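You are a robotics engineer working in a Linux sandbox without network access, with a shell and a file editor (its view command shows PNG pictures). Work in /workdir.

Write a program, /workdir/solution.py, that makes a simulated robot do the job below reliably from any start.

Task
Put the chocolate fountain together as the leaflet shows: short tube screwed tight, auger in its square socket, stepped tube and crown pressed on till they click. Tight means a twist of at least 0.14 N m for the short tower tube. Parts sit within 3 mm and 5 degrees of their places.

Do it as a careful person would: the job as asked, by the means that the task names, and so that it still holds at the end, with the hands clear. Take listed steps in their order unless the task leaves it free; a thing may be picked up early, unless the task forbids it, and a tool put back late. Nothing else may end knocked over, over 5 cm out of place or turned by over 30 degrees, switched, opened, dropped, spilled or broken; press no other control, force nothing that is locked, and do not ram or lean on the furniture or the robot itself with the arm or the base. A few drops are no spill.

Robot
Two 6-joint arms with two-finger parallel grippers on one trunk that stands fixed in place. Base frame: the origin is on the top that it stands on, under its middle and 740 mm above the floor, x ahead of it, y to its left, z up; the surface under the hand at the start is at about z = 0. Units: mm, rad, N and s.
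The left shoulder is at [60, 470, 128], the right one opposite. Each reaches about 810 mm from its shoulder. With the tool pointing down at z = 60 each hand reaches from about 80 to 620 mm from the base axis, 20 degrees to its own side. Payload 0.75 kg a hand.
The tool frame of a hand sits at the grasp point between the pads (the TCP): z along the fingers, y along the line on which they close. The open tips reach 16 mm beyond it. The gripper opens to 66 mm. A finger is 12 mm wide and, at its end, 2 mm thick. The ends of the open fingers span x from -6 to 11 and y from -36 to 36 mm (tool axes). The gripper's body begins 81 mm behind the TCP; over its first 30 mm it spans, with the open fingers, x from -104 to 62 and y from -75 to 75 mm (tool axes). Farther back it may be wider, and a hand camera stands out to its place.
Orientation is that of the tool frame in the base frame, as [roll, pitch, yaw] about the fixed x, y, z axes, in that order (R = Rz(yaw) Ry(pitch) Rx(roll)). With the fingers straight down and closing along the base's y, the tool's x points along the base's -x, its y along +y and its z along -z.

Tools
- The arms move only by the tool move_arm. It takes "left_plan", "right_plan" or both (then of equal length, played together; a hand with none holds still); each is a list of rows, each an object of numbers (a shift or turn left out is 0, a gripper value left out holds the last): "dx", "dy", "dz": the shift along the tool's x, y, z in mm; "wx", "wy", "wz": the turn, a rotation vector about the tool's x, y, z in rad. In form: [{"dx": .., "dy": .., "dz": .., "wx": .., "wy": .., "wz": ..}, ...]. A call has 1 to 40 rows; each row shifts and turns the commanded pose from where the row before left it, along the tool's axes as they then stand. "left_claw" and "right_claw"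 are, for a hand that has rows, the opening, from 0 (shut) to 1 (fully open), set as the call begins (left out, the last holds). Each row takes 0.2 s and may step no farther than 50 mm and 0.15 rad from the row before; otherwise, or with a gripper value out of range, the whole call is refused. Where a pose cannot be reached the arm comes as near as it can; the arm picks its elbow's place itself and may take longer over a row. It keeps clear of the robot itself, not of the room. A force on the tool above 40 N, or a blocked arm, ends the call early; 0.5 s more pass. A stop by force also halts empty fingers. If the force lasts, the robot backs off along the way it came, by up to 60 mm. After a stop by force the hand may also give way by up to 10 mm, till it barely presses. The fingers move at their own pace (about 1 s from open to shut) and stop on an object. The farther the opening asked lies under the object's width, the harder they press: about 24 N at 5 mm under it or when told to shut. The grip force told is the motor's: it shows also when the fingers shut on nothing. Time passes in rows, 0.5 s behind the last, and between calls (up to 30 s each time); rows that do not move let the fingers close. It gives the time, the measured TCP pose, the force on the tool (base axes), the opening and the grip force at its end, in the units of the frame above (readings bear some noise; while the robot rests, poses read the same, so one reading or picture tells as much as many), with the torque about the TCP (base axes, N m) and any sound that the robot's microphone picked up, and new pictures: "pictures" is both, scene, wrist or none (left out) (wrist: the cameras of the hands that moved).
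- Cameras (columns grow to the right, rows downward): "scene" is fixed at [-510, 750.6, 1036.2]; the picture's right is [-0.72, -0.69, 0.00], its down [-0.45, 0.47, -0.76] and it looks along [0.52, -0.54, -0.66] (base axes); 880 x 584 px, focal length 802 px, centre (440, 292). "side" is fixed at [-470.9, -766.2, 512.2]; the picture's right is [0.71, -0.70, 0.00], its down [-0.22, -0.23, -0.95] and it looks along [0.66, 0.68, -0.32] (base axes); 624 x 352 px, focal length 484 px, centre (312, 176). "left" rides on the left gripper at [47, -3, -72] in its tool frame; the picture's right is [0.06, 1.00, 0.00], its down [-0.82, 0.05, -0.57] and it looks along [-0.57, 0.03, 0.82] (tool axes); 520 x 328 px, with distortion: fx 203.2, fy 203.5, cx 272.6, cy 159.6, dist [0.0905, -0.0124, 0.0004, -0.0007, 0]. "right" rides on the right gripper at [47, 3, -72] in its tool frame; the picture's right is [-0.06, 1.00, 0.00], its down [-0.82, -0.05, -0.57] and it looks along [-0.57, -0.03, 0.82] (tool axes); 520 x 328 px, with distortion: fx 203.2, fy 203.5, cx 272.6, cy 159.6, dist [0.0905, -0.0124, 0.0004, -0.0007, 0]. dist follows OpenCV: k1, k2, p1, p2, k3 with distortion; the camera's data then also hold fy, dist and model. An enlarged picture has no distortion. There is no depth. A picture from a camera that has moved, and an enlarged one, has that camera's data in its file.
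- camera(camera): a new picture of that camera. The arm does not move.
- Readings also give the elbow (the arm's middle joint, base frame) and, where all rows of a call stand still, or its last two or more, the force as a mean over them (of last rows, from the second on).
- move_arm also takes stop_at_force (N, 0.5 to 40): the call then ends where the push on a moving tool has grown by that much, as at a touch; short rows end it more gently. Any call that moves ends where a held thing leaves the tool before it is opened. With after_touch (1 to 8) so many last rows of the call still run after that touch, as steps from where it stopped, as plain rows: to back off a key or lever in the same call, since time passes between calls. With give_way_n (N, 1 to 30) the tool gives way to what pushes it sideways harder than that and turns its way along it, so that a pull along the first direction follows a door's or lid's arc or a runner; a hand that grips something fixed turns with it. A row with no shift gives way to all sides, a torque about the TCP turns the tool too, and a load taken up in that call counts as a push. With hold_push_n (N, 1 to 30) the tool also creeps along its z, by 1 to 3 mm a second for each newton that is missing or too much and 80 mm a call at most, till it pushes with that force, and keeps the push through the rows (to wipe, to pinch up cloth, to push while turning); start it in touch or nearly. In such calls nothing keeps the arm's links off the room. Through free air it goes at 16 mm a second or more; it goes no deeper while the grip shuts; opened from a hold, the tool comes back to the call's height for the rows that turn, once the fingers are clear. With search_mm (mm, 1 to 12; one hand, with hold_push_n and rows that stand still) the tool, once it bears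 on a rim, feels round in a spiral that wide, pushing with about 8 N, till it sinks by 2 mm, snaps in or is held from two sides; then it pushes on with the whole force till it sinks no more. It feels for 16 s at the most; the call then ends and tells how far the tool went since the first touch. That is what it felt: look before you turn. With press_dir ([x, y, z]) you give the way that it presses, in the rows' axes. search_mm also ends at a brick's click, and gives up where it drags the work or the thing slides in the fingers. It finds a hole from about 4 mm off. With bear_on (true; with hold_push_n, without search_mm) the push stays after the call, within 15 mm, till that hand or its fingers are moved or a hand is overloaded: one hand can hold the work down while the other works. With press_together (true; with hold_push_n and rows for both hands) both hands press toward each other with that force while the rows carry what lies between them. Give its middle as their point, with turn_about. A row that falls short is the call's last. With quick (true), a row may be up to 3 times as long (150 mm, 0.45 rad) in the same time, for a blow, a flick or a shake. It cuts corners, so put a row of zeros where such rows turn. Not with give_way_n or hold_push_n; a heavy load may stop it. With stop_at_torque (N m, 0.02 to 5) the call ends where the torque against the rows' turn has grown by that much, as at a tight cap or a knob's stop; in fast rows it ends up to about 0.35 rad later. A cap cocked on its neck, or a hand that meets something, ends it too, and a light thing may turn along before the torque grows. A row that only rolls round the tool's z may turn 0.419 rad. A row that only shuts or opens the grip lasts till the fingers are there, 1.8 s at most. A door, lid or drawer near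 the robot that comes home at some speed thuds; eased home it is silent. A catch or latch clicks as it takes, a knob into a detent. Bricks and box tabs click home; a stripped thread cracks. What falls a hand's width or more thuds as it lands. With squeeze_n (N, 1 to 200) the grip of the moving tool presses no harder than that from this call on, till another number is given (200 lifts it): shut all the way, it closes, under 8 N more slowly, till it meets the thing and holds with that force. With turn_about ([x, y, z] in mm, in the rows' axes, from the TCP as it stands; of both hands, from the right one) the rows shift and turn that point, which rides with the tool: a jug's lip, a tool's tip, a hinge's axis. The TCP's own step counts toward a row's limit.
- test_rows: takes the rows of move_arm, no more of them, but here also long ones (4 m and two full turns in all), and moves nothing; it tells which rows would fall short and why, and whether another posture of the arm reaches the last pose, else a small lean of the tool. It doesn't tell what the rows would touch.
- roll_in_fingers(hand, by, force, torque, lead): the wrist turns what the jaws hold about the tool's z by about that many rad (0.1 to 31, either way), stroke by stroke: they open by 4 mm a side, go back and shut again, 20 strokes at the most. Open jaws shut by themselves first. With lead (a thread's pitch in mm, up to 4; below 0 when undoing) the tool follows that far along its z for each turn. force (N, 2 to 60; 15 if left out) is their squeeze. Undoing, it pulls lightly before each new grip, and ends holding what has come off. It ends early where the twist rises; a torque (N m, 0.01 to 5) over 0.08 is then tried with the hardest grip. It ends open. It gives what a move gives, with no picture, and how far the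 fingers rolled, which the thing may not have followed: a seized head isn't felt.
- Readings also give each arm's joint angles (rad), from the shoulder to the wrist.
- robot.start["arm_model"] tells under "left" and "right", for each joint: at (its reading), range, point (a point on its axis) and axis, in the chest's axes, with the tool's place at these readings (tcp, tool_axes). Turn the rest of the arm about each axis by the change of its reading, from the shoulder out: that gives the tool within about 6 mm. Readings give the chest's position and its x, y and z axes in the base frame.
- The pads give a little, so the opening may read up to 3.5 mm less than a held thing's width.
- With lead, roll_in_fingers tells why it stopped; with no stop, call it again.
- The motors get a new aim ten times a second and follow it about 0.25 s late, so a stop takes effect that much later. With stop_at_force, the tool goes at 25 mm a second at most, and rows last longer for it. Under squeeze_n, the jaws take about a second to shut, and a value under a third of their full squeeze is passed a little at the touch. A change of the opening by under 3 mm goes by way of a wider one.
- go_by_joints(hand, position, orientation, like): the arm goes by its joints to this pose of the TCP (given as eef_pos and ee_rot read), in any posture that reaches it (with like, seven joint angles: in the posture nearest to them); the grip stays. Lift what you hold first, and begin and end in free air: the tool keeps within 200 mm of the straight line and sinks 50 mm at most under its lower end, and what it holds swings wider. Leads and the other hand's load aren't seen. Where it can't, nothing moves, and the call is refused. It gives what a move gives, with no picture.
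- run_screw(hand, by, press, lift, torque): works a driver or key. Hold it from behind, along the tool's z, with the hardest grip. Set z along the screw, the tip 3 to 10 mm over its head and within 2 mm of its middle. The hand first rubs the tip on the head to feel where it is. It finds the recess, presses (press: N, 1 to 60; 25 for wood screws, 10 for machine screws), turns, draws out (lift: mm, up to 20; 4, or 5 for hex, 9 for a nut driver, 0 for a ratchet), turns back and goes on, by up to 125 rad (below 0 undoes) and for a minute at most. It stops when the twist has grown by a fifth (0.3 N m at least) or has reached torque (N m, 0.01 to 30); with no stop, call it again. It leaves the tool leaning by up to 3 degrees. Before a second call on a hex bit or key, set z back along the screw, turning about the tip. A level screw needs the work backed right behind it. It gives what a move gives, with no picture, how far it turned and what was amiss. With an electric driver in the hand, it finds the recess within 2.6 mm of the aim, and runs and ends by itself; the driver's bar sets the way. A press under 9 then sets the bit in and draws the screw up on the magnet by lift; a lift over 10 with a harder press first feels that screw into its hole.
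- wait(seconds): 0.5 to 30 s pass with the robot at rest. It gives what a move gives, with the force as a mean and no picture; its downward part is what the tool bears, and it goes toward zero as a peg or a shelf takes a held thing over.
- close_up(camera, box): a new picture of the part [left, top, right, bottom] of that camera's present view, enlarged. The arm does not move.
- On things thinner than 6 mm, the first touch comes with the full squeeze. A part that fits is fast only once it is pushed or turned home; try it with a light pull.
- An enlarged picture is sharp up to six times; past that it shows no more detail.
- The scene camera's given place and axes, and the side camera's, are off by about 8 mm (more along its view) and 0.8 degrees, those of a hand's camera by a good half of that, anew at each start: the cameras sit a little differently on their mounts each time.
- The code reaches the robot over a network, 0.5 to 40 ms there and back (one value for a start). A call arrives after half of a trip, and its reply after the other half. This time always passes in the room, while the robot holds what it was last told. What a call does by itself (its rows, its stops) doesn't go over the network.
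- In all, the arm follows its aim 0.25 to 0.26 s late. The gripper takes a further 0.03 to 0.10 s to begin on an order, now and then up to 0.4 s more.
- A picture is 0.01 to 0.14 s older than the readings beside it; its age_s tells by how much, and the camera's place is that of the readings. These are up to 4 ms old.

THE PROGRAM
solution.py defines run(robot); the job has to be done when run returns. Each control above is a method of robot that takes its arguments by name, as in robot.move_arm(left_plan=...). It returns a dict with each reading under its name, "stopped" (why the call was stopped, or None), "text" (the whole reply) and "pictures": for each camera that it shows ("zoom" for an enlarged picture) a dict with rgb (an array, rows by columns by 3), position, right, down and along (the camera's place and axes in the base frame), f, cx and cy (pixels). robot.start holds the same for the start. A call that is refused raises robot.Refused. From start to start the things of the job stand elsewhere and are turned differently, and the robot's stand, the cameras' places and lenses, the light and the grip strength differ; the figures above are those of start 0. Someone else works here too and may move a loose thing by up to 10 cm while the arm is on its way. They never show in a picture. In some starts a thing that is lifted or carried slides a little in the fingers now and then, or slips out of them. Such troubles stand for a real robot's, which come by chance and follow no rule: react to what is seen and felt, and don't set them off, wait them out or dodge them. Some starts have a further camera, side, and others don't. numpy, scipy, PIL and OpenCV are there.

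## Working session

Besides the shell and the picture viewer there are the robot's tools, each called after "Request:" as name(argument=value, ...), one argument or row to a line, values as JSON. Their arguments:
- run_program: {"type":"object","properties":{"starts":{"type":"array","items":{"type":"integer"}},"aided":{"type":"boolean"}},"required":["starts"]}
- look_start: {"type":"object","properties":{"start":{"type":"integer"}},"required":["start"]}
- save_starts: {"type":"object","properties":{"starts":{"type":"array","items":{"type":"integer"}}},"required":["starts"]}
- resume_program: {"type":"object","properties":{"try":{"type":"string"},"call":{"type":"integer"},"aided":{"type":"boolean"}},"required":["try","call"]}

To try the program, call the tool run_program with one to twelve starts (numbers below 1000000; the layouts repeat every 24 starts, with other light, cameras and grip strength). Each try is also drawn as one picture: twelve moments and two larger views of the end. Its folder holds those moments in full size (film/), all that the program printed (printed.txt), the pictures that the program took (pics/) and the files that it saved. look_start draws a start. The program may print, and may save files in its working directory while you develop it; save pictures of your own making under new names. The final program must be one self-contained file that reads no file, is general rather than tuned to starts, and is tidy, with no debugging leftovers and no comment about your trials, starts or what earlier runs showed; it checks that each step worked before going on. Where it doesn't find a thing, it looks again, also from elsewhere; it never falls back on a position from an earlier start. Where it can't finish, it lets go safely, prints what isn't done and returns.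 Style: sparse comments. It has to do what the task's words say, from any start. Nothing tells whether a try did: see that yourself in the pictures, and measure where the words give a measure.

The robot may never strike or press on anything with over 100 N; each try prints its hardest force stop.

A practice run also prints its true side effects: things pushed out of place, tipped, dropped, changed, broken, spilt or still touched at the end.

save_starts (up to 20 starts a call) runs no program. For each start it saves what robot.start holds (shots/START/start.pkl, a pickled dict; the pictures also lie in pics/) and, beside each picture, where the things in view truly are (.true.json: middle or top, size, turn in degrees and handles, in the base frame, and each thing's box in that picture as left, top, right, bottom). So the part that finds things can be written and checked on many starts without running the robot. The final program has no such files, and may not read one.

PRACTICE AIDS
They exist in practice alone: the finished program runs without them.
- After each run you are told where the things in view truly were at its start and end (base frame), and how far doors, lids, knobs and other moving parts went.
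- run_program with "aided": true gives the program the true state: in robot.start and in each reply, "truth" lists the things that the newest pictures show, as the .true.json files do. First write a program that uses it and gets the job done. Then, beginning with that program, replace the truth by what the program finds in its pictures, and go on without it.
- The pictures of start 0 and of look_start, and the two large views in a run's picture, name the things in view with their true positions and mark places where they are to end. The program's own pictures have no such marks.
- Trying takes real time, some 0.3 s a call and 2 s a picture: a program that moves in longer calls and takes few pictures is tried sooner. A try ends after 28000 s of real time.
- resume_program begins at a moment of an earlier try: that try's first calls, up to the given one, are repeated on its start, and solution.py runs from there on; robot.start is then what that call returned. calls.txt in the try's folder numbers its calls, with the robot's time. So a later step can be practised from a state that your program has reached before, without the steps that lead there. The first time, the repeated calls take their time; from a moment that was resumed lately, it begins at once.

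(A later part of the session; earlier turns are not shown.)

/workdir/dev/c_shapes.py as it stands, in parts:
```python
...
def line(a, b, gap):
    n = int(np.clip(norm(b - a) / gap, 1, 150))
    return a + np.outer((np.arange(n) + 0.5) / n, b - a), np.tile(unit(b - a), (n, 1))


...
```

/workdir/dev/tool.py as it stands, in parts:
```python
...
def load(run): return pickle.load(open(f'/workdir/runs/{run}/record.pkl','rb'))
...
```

```bash
cd /workdir/dev; cat x5.py fake.py tool.py mont.py; cat ../shots/0/pics/*scene.true.json | head -c 2500; ls ../shots/0 ../shots/0/pics
```

```text
def run(robot):
    cell = Cell(robot); L, R = cell.arms['left'], cell.arms['right']; LOG = []
    L.drive(L.sweep(L.q, L.q + [0, -.25, 0, 0, 0, 0])); cell.travel(L, L.posture(L.chain.shoulder + [230, 0, 230], attitude(0, 0.3)))
    a = R; cell.travel(a, a.posture(np.array([300, 0, 300.]), attitude(63 * DEG, 35 * DEG)))
    cmd = [a.q + a.lag + a.SAG]
    def go(ds, tag, hold=1):
        rows = []
        for d in ds:
            p0, R0 = a.chain.forward(cmd[0])[:2]; cmd[0] = cmd[0] + np.array(d) / 1000; p, R1 = a.chain.forward(cmd[0])[:2]
            rows.append(dict(zip(('dx', 'dy', 'dz', 'wx', 'wy', 'wz'), np.r_[R0.T @ (p - p0), rotvec(R0.T @ R1)].tolist())))
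        r = a.call(rows + [{'dx': 0.}] * hold); LOG.append((tag, cmd[0].copy(), a.q.copy(), {k: v for k, v in r.items() if k.startswith('right') or k == 'time_s'}))
    go([np.zeros(6)], 'start')
    for j in range(6):
        e = np.eye(6)[j]
        for d in [2] * 8 + [-2] * 14 + [2] * 6: go([d * e], f'j{j}')
    for d in [20] + [1] * 6 + [-1] * 24 + [5] * 5 + [-5] * 5 + [15, -15, 15, -15, 30, -30, 30, -30]: go([d * np.array([1, 1, 1, 1, 1, 1.])], 'all')
    for d in [30, -30, 30, -30]:
        go([d / 10 * np.ones(6)] * 10, 'slow')
        r = cell.call('wait', seconds=5); LOG.append(('wait', cmd[0].copy(), a.q.copy(), {}))
    for d in [5, -5, 2, -2]:
        go([d * np.ones(6)] + [s * k * np.ones(6) for s, k in ((1, 14), (-1, 26), (1, 22), (-1, 18), (1, 14), (-1, 10), (1, 6), (-1, 2))], 'dither')
    pickle.dump(LOG, open('servo.pkl', 'wb'))
import pickle, sys, numpy as np
sys.path.insert(0,'/workdir'); sys.dont_write_bytecode=True
import solution as S
class Fake:
    class Refused(Exception): pass
    def __init__(s,n):
        s.start=pickle.load(open(f'/workdir/runs/004_start{n}/log.pkl','rb'))['start']; s.ch={h:S.Chain(s.start,h) for h in S.HANDS}
        s.q={h:s.ch[h].angles(s.start,h) for h in S.HANDS}; s.r=dict(s.q); s.state={k:v for k,v in s.start.items() if k not in('pictures',)}
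    def move_arm(s,**k):
        for h in S.HANDS:
            for r in k.get(h+'_plan',[]):
                assert len(k[h+'_plan'])<=40
                p,R=s.ch[h].forward(s.q[h])[:2]; d=np.array([r.get(a,0) for a in('dx','dy','dz')]); w=np.array([r.get(a,0) for a in('wx','wy','wz')])
                assert S.norm(d)<=50 and S.norm(w)<=.15
                s.q[h]=s.ch[h].inverse(p+R@d,R@S.turn(w),s.q[h]); c=s.q[h]-S.Arm.SAG; s.r[h]=np.clip(s.r[h],c-S.Arm.SLACK*1.1,c+S.Arm.SLACK*1.1)
            s.state[h+'_joint angles']=np.insert(s.r[h],2,0); s.state[h+'_eef_pos']=s.ch[h].forward(s.r[h])[0]
        return s.state
    def roll_in_fingers(s,**k): return s.state
    def camera(s,camera): return dict(pictures={camera:s.start['pictures'][camera]})
    def close_up(s,camera,box): return dict(pictures={'zoom':s.start['pictures'][camera]})
if __name__=='__main__':
    S.Cell.look=lambda *a,**k:None
    S.run(Fake(0))
import sys, pickle
sys.dont_write_bytecode=True
for f in ('a_geom','b_vision','c_shapes','d_model'): exec(open(f'/workdir/dev/{f}.py').read())
sys.path.insert(0,'/workdir/dev'); from mont import mont
np.set_printoptions(precision=2, suppress=True, linewidth=170)
def load(run): return pickle.load(open(f'/workdir/runs/{run}/record.pkl','rb'))
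def rel(r,p,R): cp,cR=r['cam']; return cR.T@(p-cp),cR.T@R
def canvas(r,scale=2,gamma=1.): 
    im=cv2.resize(r['data']['rgb'][:,:,::-1],None,fx=scale,fy=scale,interpolation=cv2.INTER_CUBIC)
    return (255*(im/255.)**gamma).astype(np.uint8)
def dots(im,uv,scale=2,col=(0,255,0),size=12):
    for u,v in uv:
        if abs(u)<5000 and abs(v)<5000: cv2.circle(im,(int(round(((u+.5)*scale-.5)*16)),int(round(((v+.5)*scale-.5)*16))),size,col,-1,cv2.LINE_AA,4)
def backproject(r,uv,p,R,axis,value):
    pic=Picture(r['data']); t,Q=rel(r,p,R); d=Q.T@np.r_[(np.array(uv)-pic.c)/pic.f,1]; o=-Q.T@t
    return o+d*(value-o[axis])/d[axis]
def rectify(r,p,R,axis,value,lo,hi,s=6,gamma=.6,step=10):
    pic=Picture(r['data']); t,Q=rel(r,p,R); a,b=[i for i in range(3) if i!=axis]
    U,V=np.meshgrid(np.arange(lo[0],hi[0],1/s),np.arange(hi[1],lo[1],-1/s)); P=np.zeros(U.shape+(3,)); P[...,a]=U;P[...,b]=V;P[...,axis]=value
    uv=pic.pixel(P@Q.T+t).astype(np.float32); im=cv2.remap(pic.rgb[:,:,::-1],uv[...,0],uv[...,1],cv2.INTER_CUBIC); im=(255*(im/255.)**gamma).astype(np.uint8)
    g=im.copy()
    for u in range(int(np.ceil(lo[0]/step))*step,int(hi[0]),step): x=int(round((u-lo[0])*s)); cv2.line(g,(x,0),(x,im.shape[0]),(0,255,0),1); cv2.putText(im,str(u),(x+2,12),0,.4,(0,255,255),1)
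    for v in range(int(np.ceil(lo[1]/step))*step,int(hi[1]),step): y=int(round((hi[1]-v)*s)); cv2.line(g,(0,y),(im.shape[1],y),(0,255,0),1); cv2.putText(im,str(v),(2,y-2),0,.4,(0,255,255),1)
    return cv2.addWeighted(im,.75,g,.25,0)
def grads(r,blur=.8):
    im=cv2.GaussianBlur(np.sqrt(r['data']['rgb'].astype(np.float32))*16,(0,0),blur); return cv2.Sobel(im,-1,1,0)/8,cv2.Sobel(im,-1,0,1)/8
def response(r,p,R,P,T):
    if 'pic' not in r: r['pic']=Picture(r['data']); r['g']=grads(r)
    pic=r['pic']; t,Q=rel(r,p,R); uv=pic.pixel(P@Q.T+t); d=unit(pic.pixel((P+.01*T)@Q.T+t)-uv); sh=uv.shape[:-1]
    u=uv.reshape(-1,uv.shape[-2],2).astype(np.float32)
    gx,gy=(cv2.remap(g,u[...,0],u[...,1],cv2.INTER_CUBIC).reshape(*sh,3) for g in r['g'])
    m=norm(gx*d[...,1:]-gy*d[...,:1]); return m/(m+6)*pic.shows(uv)
def heat(views,rs,zs,n=72):
    a=np.arange(n)*2*np.pi/n; Z,Rr,A=np.meshgrid(zs,rs,a,indexing='ij'); P=np.stack([Rr*np.cos(A),Rr*np.sin(A),Z],-1); T=np.stack([-np.sin(A),np.cos(A),0*A],-1)
    H=0
    for r,p,R in views: H=H+np.array([response(r,p,R,P[i],T[i]).mean(-1) for i in range(len(zs))])/len(views)
    return H
def peaks(H,rs,zs,n=10):
    i,j=np.nonzero(H==maximum_filter(H,7)); k=np.argsort(-H[i,j])[:n]; return [(round(rs[j[a]],2),round(zs[i[a]],2),round(float(H[i[a],j[a]]),2)) for a in k]
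import sys, cv2, numpy as np
def mont(ims, out, cols=3, w=440, h=None, labels=None):
    h=h or int(w*ims[0].shape[0]/ims[0].shape[1])
    T=[]
    for i,im in enumerate(ims):
        s=min(w/im.shape[1],h/im.shape[0]); t=np.zeros((h,w,3),np.uint8)
        r=cv2.resize(im,None,fx=s,fy=s,interpolation=cv2.INTER_AREA if s<1 else cv2.INTER_CUBIC)[:h,:w]; t[:r.shape[0],:r.shape[1]]=r
        if labels: cv2.putText(t,str(labels[i]),(3,14),0,0.45,(0,255,255),1)
        T.append(t)
    while len(T)%cols: T.append(np.zeros_like(T[0]))
    cv2.imwrite(out,np.vstack([np.hstack(T[i:i+cols]) for i in range(0,len(T),cols)]))
if __name__=='__main__':
    out,cols,w=sys.argv[1],int(sys.argv[2]),int(sys.argv[3])
    mont([cv2.imread(f) for f in sys.argv[4:]],out,cols,w,labels=[f.split('/')[-1][:-4] for f in sys.argv[4:]])
{"time_s": 0.0, "things": [{"name": "fountain auger", "centre": [132.0, -268.0, 101.0], "size": [25.0, 25.0, 191.0], "yaw": -108.0, "tilt": 0, "foot_top_z": [5.0, 196.0], "box": [561, 217, 581, 294]}, {"name": "large fountain tier", "centre": [355.0, 213.0, 21.0], "size": [144.0, 144.0, 42.0], "yaw": 3.0, "tilt": 0, "foot_top_z": [0.0, 42.0], "box": [258, 344, 340, 400]}, {"name": "middle fountain tier", "centre": [275.0, -200.0, 19.0], "size": [116.0, 116.0, 38.0], "yaw": -163.0, "tilt": 0, "foot_top_z": [0.0, 38.0], "box": [462, 261, 517, 303]}, {"name": "small fountain tier", "centre": [431.0, -436.0, 17.0], "size": [90.0, 90.0, 34.0], "yaw": 7.0, "tilt": 0, "foot_top_z": [0.0, 34.0], "box": [486, 187, 525, 216]}, {"name": "short tower tube", "centre": [445.0, -221.0, 38.0], "size": [50.0, 50.0, 75.0], "yaw": 94.0, "tilt": 0, "foot_top_z": [0.0, 75.0], "box": [423, 208, 447, 251]}, {"name": "stepped tower tube", "centre": [112.0, -58.0, 56.0], "size": [45.0, 45.0, 112.0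], "yaw": -27.0, "tilt": 0, "foot_top_z": [0.0, 112.0], "box": [492, 308, 518, 368]}, {"name": "fountain crown", "centre": [95.0, 254.0, 16.0], "size": [54.0, 54.0, 32.0], "yaw": 42.0, "tilt": 0, "foot_top_z": [0.0, 32.0], "box": [364, 441, 399, 479]}, {"name": "fountain base", "centre": [300.0, 0.0, 52.0], "size": [208.0, 203.0, 104.0], "yaw": -90.0, "tilt": 0, "foot_top_z": [0.0, 104.0], "box": [356, 249, 464, 353]}, {"name": "fountain leaflet", "centre": [562.0, 207.0, 133.0], "size": [420.0, 193.0, 265.0], "yaw": -92.0, "tilt": 0, "foot_top_z": [0.0, 265.0], "box": [75, 144, 328, 399]}, {"name": "auger stand", "centre": [132.0, -268.0, 11.0], "size": [80.0, 80.0, 21.0], "yaw": -108.0, "tilt": 0, "foot_top_z": [0.0, 21.0], "box": [538, 278, 595, 316]}]}../shots/0:
pics
start.pkl

../shots/0/pics:
000_left.json
000_left.png
000_left.true.json
000_right.json
000_right.png
000_right.true.json
000_scene.json
000_scene.png
000_scene.true.json
000_side.json
000_side.png
000_side.true.json
```

```bash
cd /workdir; sed -n '/===== stepped/,$p' runs/006_start0/printed.txt | grep -v "^  t=" | cut -c1-200 | head -120; python3 dev/mont.py /tmp/m.png 4 440 runs/006_start0/snaps/{040,058,075,080,098,103,120,140}_foot.png runs/006_start0/snaps/{041,059,081,141}_own.png
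```

```text
===== stepped tube right [ 35.   122.81  77.93] 2.096889048999998
  look 63 right stepped tube d=196 f=656 0.2s q=0.77 n=321 moved [0.4  0.5  0.16] 0.13deg left [-0.    0.07 -0.02] chi 0.3
  look 64 right stepped tube d=119 f=213 0.1s q=0.68 n=204 moved [ 0.19 -0.02  0.26] 0.08deg left [ 0.06 -0.01  0.08] chi 0.8
grip 39.2 24.2 part in tool [ 2.79 -1.84  8.02]
  look 65 right stepped tube* d=117 f=332 0.2s q=0.62 n=303 moved [1.83 0.16 0.73] 0.46deg left [ 0.01 -0.    0.01] chi 0.0
  look 66 left short tube d=289 f=1081 0.7s q=0.12 n=659 moved [ 3.11 10.06 -0.66] 3.58deg REJECTED
  look 67 left base d=360 f=516 0.2s q=0.73 n=276 moved [-0.57  0.18  0.17] 0.09deg left [-0.01 -0.03  0.  ] chi 1.0
  look 68 left auger d=300 f=613 0.2s q=0.54 n=418 moved [-0.18  0.19 -0.15] 0.09deg left [-0.07  0.12 -0.13] chi 0.7
  look 69 left stepped tube* d=208 f=779 0.2s q=0.43 n=178 moved [-0.59 -1.16  0.38] 0.13deg left [-0.03 -0.03  0.05] chi 0.3
  look 70 right stepped tube* d=118 f=213 0.1s q=0.56 n=193 moved [-0.04 -1.09 -0.24] 0.11deg left [-0.02 -0.48 -0.15] chi 27.9
  look right auger: not in view
gate ('auger', 191, 0, 5) short by [-1.01  1.56  0.24]
  look 73 left stepped tube* d=215 f=533 0.1s q=0.47 n=196 moved [ 0.2   0.17 -0.02] 0.15deg left [ 0.11  0.08 -0.07] chi 3.0
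  look 74 right stepped tube* d=118 f=213 0.1s q=0.58 n=194 moved [-0.   -0.4  -0.17] 0.09deg left [ 0.01 -0.09 -0.06] chi 1.3
  look right auger: not in view
gate ('auger', 163, 0, 1) short by [ 0.63  0.83 -1.09]
  look 77 left stepped tube* d=235 f=589 0.1s q=0.57 n=247 moved [-0.21 -0.34  0.02] 0.01deg left [ 0.   -0.03  0.02] chi 0.2
  look 78 right stepped tube* d=118 f=213 0.1s q=0.61 n=194 moved [ 0.02 -0.09 -0.07] 0.06deg left [ 0.02 -0.06 -0.05] chi 0.6
  look 79 right short tube d=192 f=890 0.5s q=0.04 n=228 moved [-1.87 -1.64 -0.12] 2.45deg REJECTED
gate ('short tube', 75, 0, 0.4) short by [-0.85  0.09 -0.18]
seat short by [ 0.42 -0.18 -1.4 ]
press 0 [ 0.53  0.05 -6.31] [ 5.4 11.   1.2]
press 1 [ 0.3  -0.23 -8.41] [ 5.4 11.4  1.5]
press 2 [ 0.69  0.12 -8.48] [4.6 8.3 1.9]
press 3 [  0.65   0.1  -10.21] [3.2 7.2 1.5]
press 4 [  0.83   0.15 -11.34] [2.5 7.6 2.1]
  look 82 left stepped tube* d=264 f=585 0.1s q=0.54 n=205 moved [ 0.4  -0.13 -0.17] 0.27deg left [ 0.   -0.   -0.01] chi 0.0
  look 83 right stepped tube* d=119 f=213 0.1s q=0.64 n=167 moved [ 0.21 -0.1  -0.45] 0.25deg left [ 0.07 -0.   -0.15] chi 1.9
held at [ -0.97  -2.47 129.66] [-0.59  0.08  0.  ]
  look 84 left stepped tube d=264 f=662 0.4s q=0.11 n=223 moved [ 1.59 -6.01  0.61] 2.33deg REJECTED
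  look 85 right stepped tube d=215 f=819 0.5s q=0.22 n=169 moved [ 0.51 -3.78  0.59] 3.24deg REJECTED
PLACED stepped tube [ -0.97  -2.47 129.66] [-0.59  0.08  0.  ]
===== middle tier right [ 40.   -27.2   32.93] 4.523157957000002
  look 86 right middle tier d=130 f=418 0.4s q=0.68 n=457 moved [ 0.68 -0.79 -0.91] 0.26deg left [-0.   -0.04 -0.01] chi 1.5
  look 87 right middle tier d=100 f=314 0.3s q=0.65 n=375 moved [ 0.25 -0.06  0.03] 0.10deg left [ 0.1  -0.03  0.01] chi 1.8
grip 45.0 23.6 part in tool [ 4.64 -1.51 11.23]
  look 88 right middle tier* d=101 f=299 0.3s q=0.60 n=347 moved [1.87 0.36 0.31] 0.44deg left [0.01 0.   0.  ] chi 0.0
  look 89 left stepped tube d=271 f=671 0.4s q=0.09 n=233 moved [ 0.59 -7.17  1.67] 1.32deg REJECTED
  look 90 left base d=365 f=524 0.2s q=0.73 n=276 moved [-0.3   0.32  0.09] 0.03deg left [-0.01  0.05 -0.07] chi 0.2
  look 91 left auger d=305 f=1213 0.4s q=0.57 n=88 moved [ 0.38  0.5  -0.42] 0.73deg left [ 0.2   0.44 -0.36] chi 55.7
  look 92 left middle tier* d=215 f=852 0.3s q=0.04 n=290 moved [-0.51  0.28 -0.04] 0.13deg REJECTED
  look 93 right middle tier* d=102 f=319 0.2s q=0.14 n=364 moved [0.04 0.18 0.14] 0.11deg REJECTED
  look right auger: not in view
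gate ('auger', 191, 22.8, 8) short by [-0.42 -0.36  0.37]
  look 96 left middle tier* d=221 f=880 0.3s q=0.06 n=306 moved [-0.59  0.23 -0.4 ] 0.15deg REJECTED
  look 97 right middle tier* d=102 f=319 0.2s q=0.11 n=351 moved [-0.07  0.12  0.06] 0.10deg REJECTED
  look right stepped tube: not in view
gate ('stepped tube', 112, 22.8, 1.5) short by [-0.28 -0.    1.18]
  look 100 left middle tier* d=230 f=864 0.3s q=0.04 n=281 moved [-0.26 -0.61  0.13] 0.06deg REJECTED
  look 101 right middle tier* d=102 f=319 0.2s q=0.14 n=250 moved [ 0.08 -0.14  0.46] 0.14deg REJECTED
  look 102 right stepped tube d=152 f=752 0.4s q=0.33 n=100 moved [  0.22 -11.6    1.64] 0.95deg left [ 0.07 -0.1  -0.01] chi 0.1
gate ('stepped tube', 74, 22.8, 0.4) short by [ 0.53 -0.73 -1.71]
seat short by [ 0.96 -0.26  2.92]
  look 105 left middle tier* d=251 f=684 0.6s q=0.19 n=264 moved [-0.87 -3.38 -1.32] 0.84deg REJECTED
  look 106 right middle tier* d=102 f=293 0.5s q=0.25 n=246 moved [-0.55 -6.19 -0.96] 4.48deg REJECTED
held at [ -1.42  -0.47 157.13] [ 0.4 -0.2  0. ]
  look 107 left middle tier d=251 f=684 0.5s q=0.08 n=299 moved [-1.75 -7.66  1.65] 0.85deg REJECTED
  look right middle tier: not in view
PLACED middle tier [ -1.42  -0.47 157.13] [ 0.4 -0.2  0. ]
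===== small tier right [ 25.   -87.21  62.89] 1.8246478249999996
  look 108 right small tier d=133 f=527 0.4s q=0.63 n=515 moved [-0.59 -0.07 -0.02] 0.08deg left [-0.   -0.01  0.02] chi 0.1
  look 109 right small tier d=102 f=385 0.3s q=0.54 n=473 moved [-0.07 -0.08  0.03] 0.05deg left [-0.03 -0.03  0.01] chi 0.4
grip 41.0 23.6 part in tool [ 3.74 -0.82 10.22]
  look 110 right small tier* d=103 f=362 0.4s q=0.62 n=420 moved [ 0.87 -0.2   0.15] 0.11deg left [ 0. -0.  0.] chi 0.0
  look 111 left stepped tube d=291 f=1221 0.3s q=0.07 n=280 moved [1.35 1.51 0.12] 1.29deg REJECTED
  look 112 left base d=382 f=555 0.2s q=0.74 n=169 moved [-0.24  0.13  0.32] 0.04deg left [ 0.01 -0.11  0.09] chi 0.3
  look 113 left auger d=320 f=1218 0.3s q=0.51 n=152 moved [-0.05 -0.09 -0.17] 0.15deg left [-0.   -0.03 -0.15] chi 1.7
  look 114 left small tier* d=219 f=1106 0.4s q=0.52 n=382 moved [-0.12 -0.09 -0.1 ] 0.16deg left [-0.   -0.01 -0.  ] chi 0.5
  look 115 right small tier* d=103 f=390 0.3s q=0.65 n=448 moved [-0.05 -0.1  -0.07] 0.09deg left [-0.03 -0.05 -0.04] chi 1.0
  look right auger: not in view
gate ('auger', 191, 18.8, 8) short by [-1.26 -0.26  0.35]
  look 118 left small tier* d=228 f=1020 0.2s q=0.58 n=341 moved [ 0.04 -0.35  0.24] 0.10deg left [ 0.03 -0.22  0.24] chi 5.3
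  look 119 right small tier* d=103 f=392 0.2s q=0.65 n=403 moved [-0.03 -0.03 -0.03] 0.04deg left [-0.02 -0.02 -0.02] chi 0.2
  look right stepped tube: not in view
gate ('stepped tube', 112, 18.8, 0.4) short by [0.32 0.04 0.1 ]
seat short by [ 1.08  0.34 -3.32]
  look 122 left small tier* d=242 f=823 0.3s q=0.56 n=273 moved [-0.04 -0.21  0.15] 0.22deg left [ 0. -0.  0.] chi 0.0
  look 123 right small tier* d=104 f=401 0.3s q=0.60 n=284 moved [ 0.05  0.3  -0.06] 0.09deg left [-0.03  0.07 -0.06] chi 0.9
held at [ -1.96   0.63 192.75] [-0.16 -0.34  0.  ]
  look 124 left small tier d=242 f=813 0.7s q=0.12 n=338 moved [ 0.15 -6.95 -1.23] 0.68deg REJECTED
  look 125 right small tier d=161 f=605 0.6s q=0.18 n=267 moved [ 0.63 -4.37 -0.77] 1.60deg REJECTED
PLACED small tier [ -1.96   0.63 192.75] [-0.16 -0.34  0.  ]
===== crown left [  25.   -183.03  -77.89] 4.15913461400001
  look 126 left crown d=145 f=520 0.3s q=0.58 n=593 moved [ 0.91 -0.64 -0.83] 0.34deg left [-0.02 -0.02 -0.03] chi 3.4
  look 127 left crown d=114 f=542 0.3s q=0.61 n=647 moved [ 0.02 -0.11 -0.24] 0.20deg left [-0.   -0.06 -0.14] chi 3.8
grip 51.6 23.1 part in tool [3.51 0.01 7.93]
  look 128 left crown* d=112 f=448 0.4s q=0.64 n=541 moved [-0.25 -0.    0.14] 0.13deg left [-0. -0.  0.] chi 0.0
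  look 129 right stepped tube d=303 f=1221 0.2s q=0.09 n=204 moved [ 0.29 -1.96 -0.86] 0.51deg REJECTED
  look 130 right base d=399 f=605 0.1s q=0.68 n=139 moved [-0.39 -0.01 -0.06] 0.03deg left [ 0.    0.02 -0.03] chi 0.1
  look 131 right auger d=335 f=1220 0.2s q=0.51 n=127 moved [ 0.25  0.07 -0.13] 0.07deg left [ 0.15  0.08 -0.1 ] chi 1.1
  look 132 left crown* d=113 f=538 0.3s q=0.19 n=613 moved [ 0.57 -1.05  0.21] 0.08deg REJECTED
  look 133 right crown* d=215 f=1220 0.5s q=0.15 n=369 moved [-0.2  -0.47  0.09] 0.13deg REJECTED
  look 134 left auger d=289 f=1088 0.4s q=0.52 n=175 moved [-0.7  -1.31  0.17] 0.20deg left [ 0.02 -0.39  0.2 ] chi 2.7
gate ('auger', 191, 0, 5) short by [ 0.01 -0.22  0.46]
  look 137 left crown* d=113 f=538 0.3s q=0.21 n=597 moved [-0.7  -1.26  0.24] 0.22deg REJECTED
  look 138 right crown* d=230 f=1220 0.3s q=0.15 n=425 moved [-0.33 -1.29 -0.11] 0.21deg REJECTED
  look 139 left stepped tube d=219 f=1230 0.3s q=0.12 n=101 moved [-0.11 -0.29 -0.02] 0.13deg REJECTED
gate ('stepped tube', 112, 0, 0.4) short by [-1.21 -1.87  0.3 ]
seat short by [ 0.37  2.16 -1.28]
press 0 [ 0.7   0.16 -7.08] [  7.1 -14.7   5.9]
press 1 [ 0.61  0.58 -8.5 ] [  5.3 -13.4   5.4]
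press 2 [  0.36   0.87 -11.55] [  8.4 -15.2   5.8]
press 3 [  0.61   0.69 -12.82] [  6.9 -14.4   5.8]
press 4 [  0.85   0.59 -12.8 ] [  6.9 -13.6   7.5]
  look 142 left crown* d=113 f=431 0.4s q=0.63 n=495 moved [-0.03 -1.69  3.54] 5.04deg left [-0.   -0.01  0.03] chi 0.1
  look 143 right crown* d=233 f=1220 0.3s q=0.67 n=406 moved [-0.34  0.04  0.09] 0.20deg left [-0.04 -0.    0.04] chi 0.8
held at [ -4.2    1.51 232.75] [-5.44 -0.72  0.  ]
  look 144 left crown d=138 f=472 0.8s q=0.16 n=492 moved [ -1.61 -10.02   3.58] 1.54deg REJECTED
  look 145 right crown d=233 f=1052 0.6s q=0.11 n=454 moved [ 3.73 -5.41 -0.25] 2.70deg REJECTED
PLACED crown [ -4.2    1.51 232.75] [-5.44 -0.72  0.  ]
left dq [-0.59 -0.05 -0.18  1.46  0.49 -4.4 ] dp [ 0.64  0.07 -0.07] cam [ 50.45  -1.24 -75.23] [ 0.38 -0.18  0.14]
right dq [-0.43 -0.02 -0.08  1.22  2.1   0.4 ] dp [ 6.33 -1.32 -0.89] cam [ 44.44  -0.07 -63.67] [ 0.13 -0.12  0.11]
cpu 99.08320718
```

View /tmp/m.png

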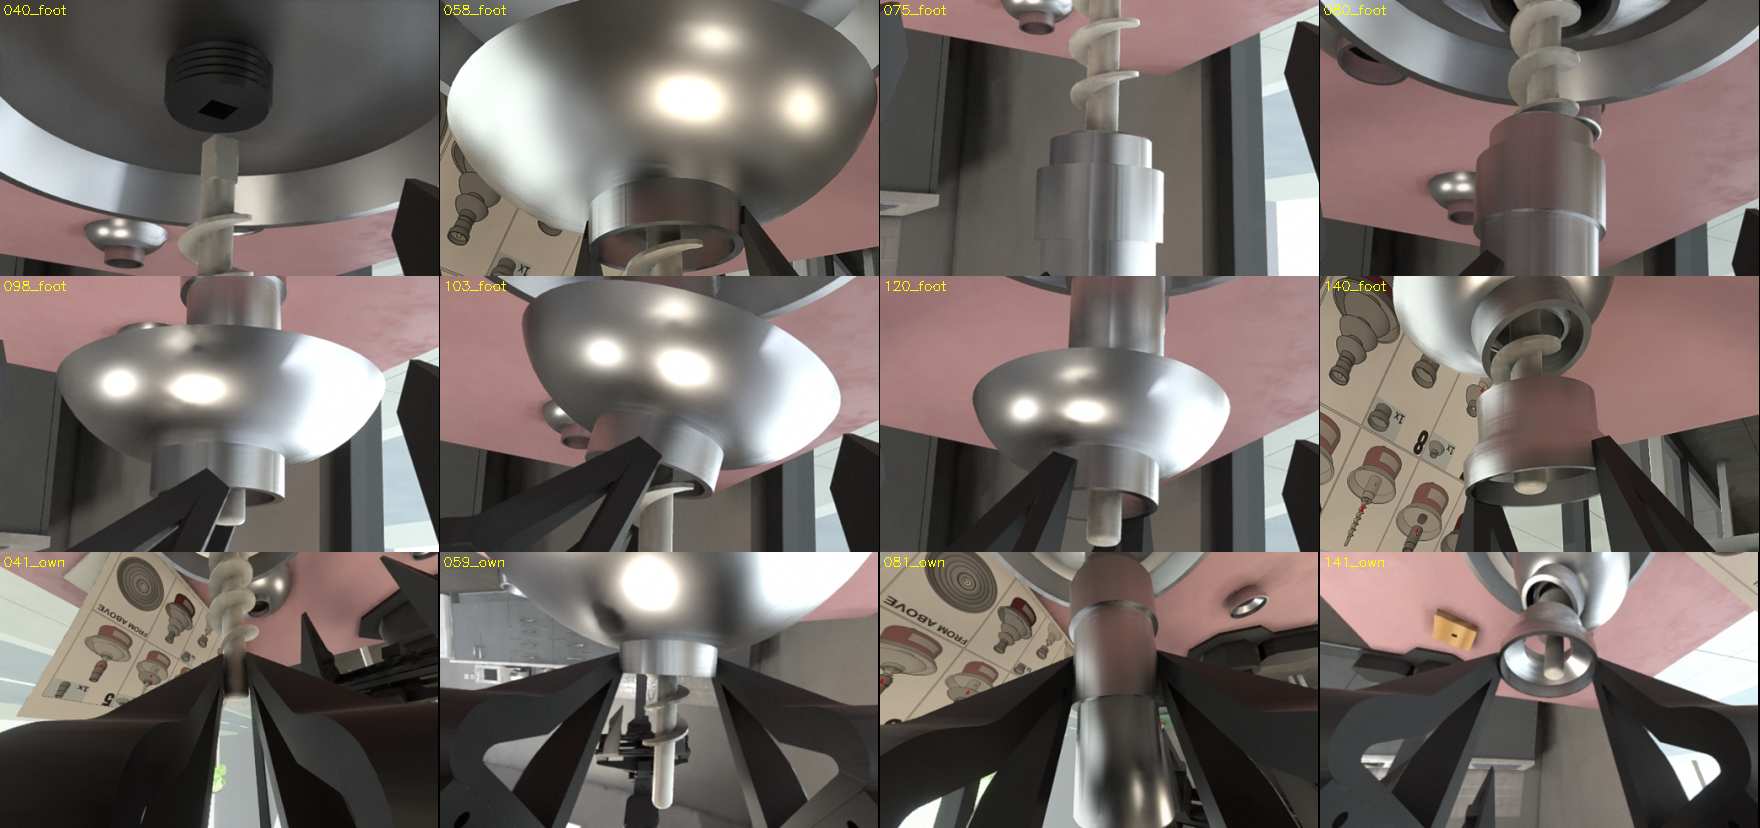

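View /workdir/start0/pics/000_scene.png

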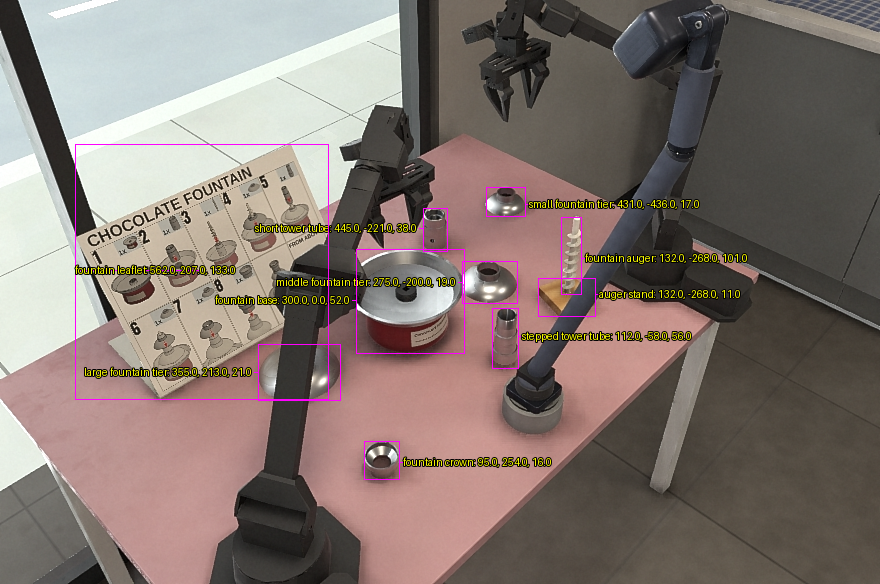

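```bash
cd /workdir; cat > /tmp/s1.py <<'E'
import pickle, numpy as np, cv2
np.set_printoptions(precision=1, suppress=True, linewidth=200)
for run in ('007_start0',):
    L=pickle.load(open(f'/workdir/runs/{run}/servo.pkl','rb'))
    c0,q0=L[0][1],L[0][2]
    W,H=1800,170
    im=np.full((6*H,W,3),255,np.uint8)
    C=np.array([l[1]-c0 for l in L])*1000; Q=np.array([l[2]-q0 for l in L])*1000
    for j in range(6):
        for arr,col in((C,(255,0,0)),(Q,(0,0,255))):
            pts=np.stack([np.arange(len(L))*W/len(L), j*H+H/2-arr[:,j]*2.4],1).astype(np.int32)
            cv2.polylines(im,[pts],False,col,1,cv2.LINE_AA)
        cv2.line(im,(0,j*H),(W,j*H),(0,0,0),1)
    cv2.imwrite('/tmp/s.png',im)
    print(len(L), L[5][3])
E
python3 /tmp/s1.py
```

```text
230 {'time_s': 13.6, 'right_eef_pos': [294.9, 3.5, 295.8], 'right_ee_rot': [-3.135, 0.604, -2.026], 'right_ft_force': [-2.9, -6.7, -2.9], 'right_wrist_torque': [-0.07, 0.13, 0.02], 'right_grip_width': 66.0, 'right_grasp_force': 0.1, 'right_joint angles': [1.112, 0.206, 0.0, 1.196, -0.005, 1.136, -0.002], 'right_elbow': [112.9, -363.0, 409.9], "right joints allow a turn about the tool's z of": [2.967, -2.967]}
```

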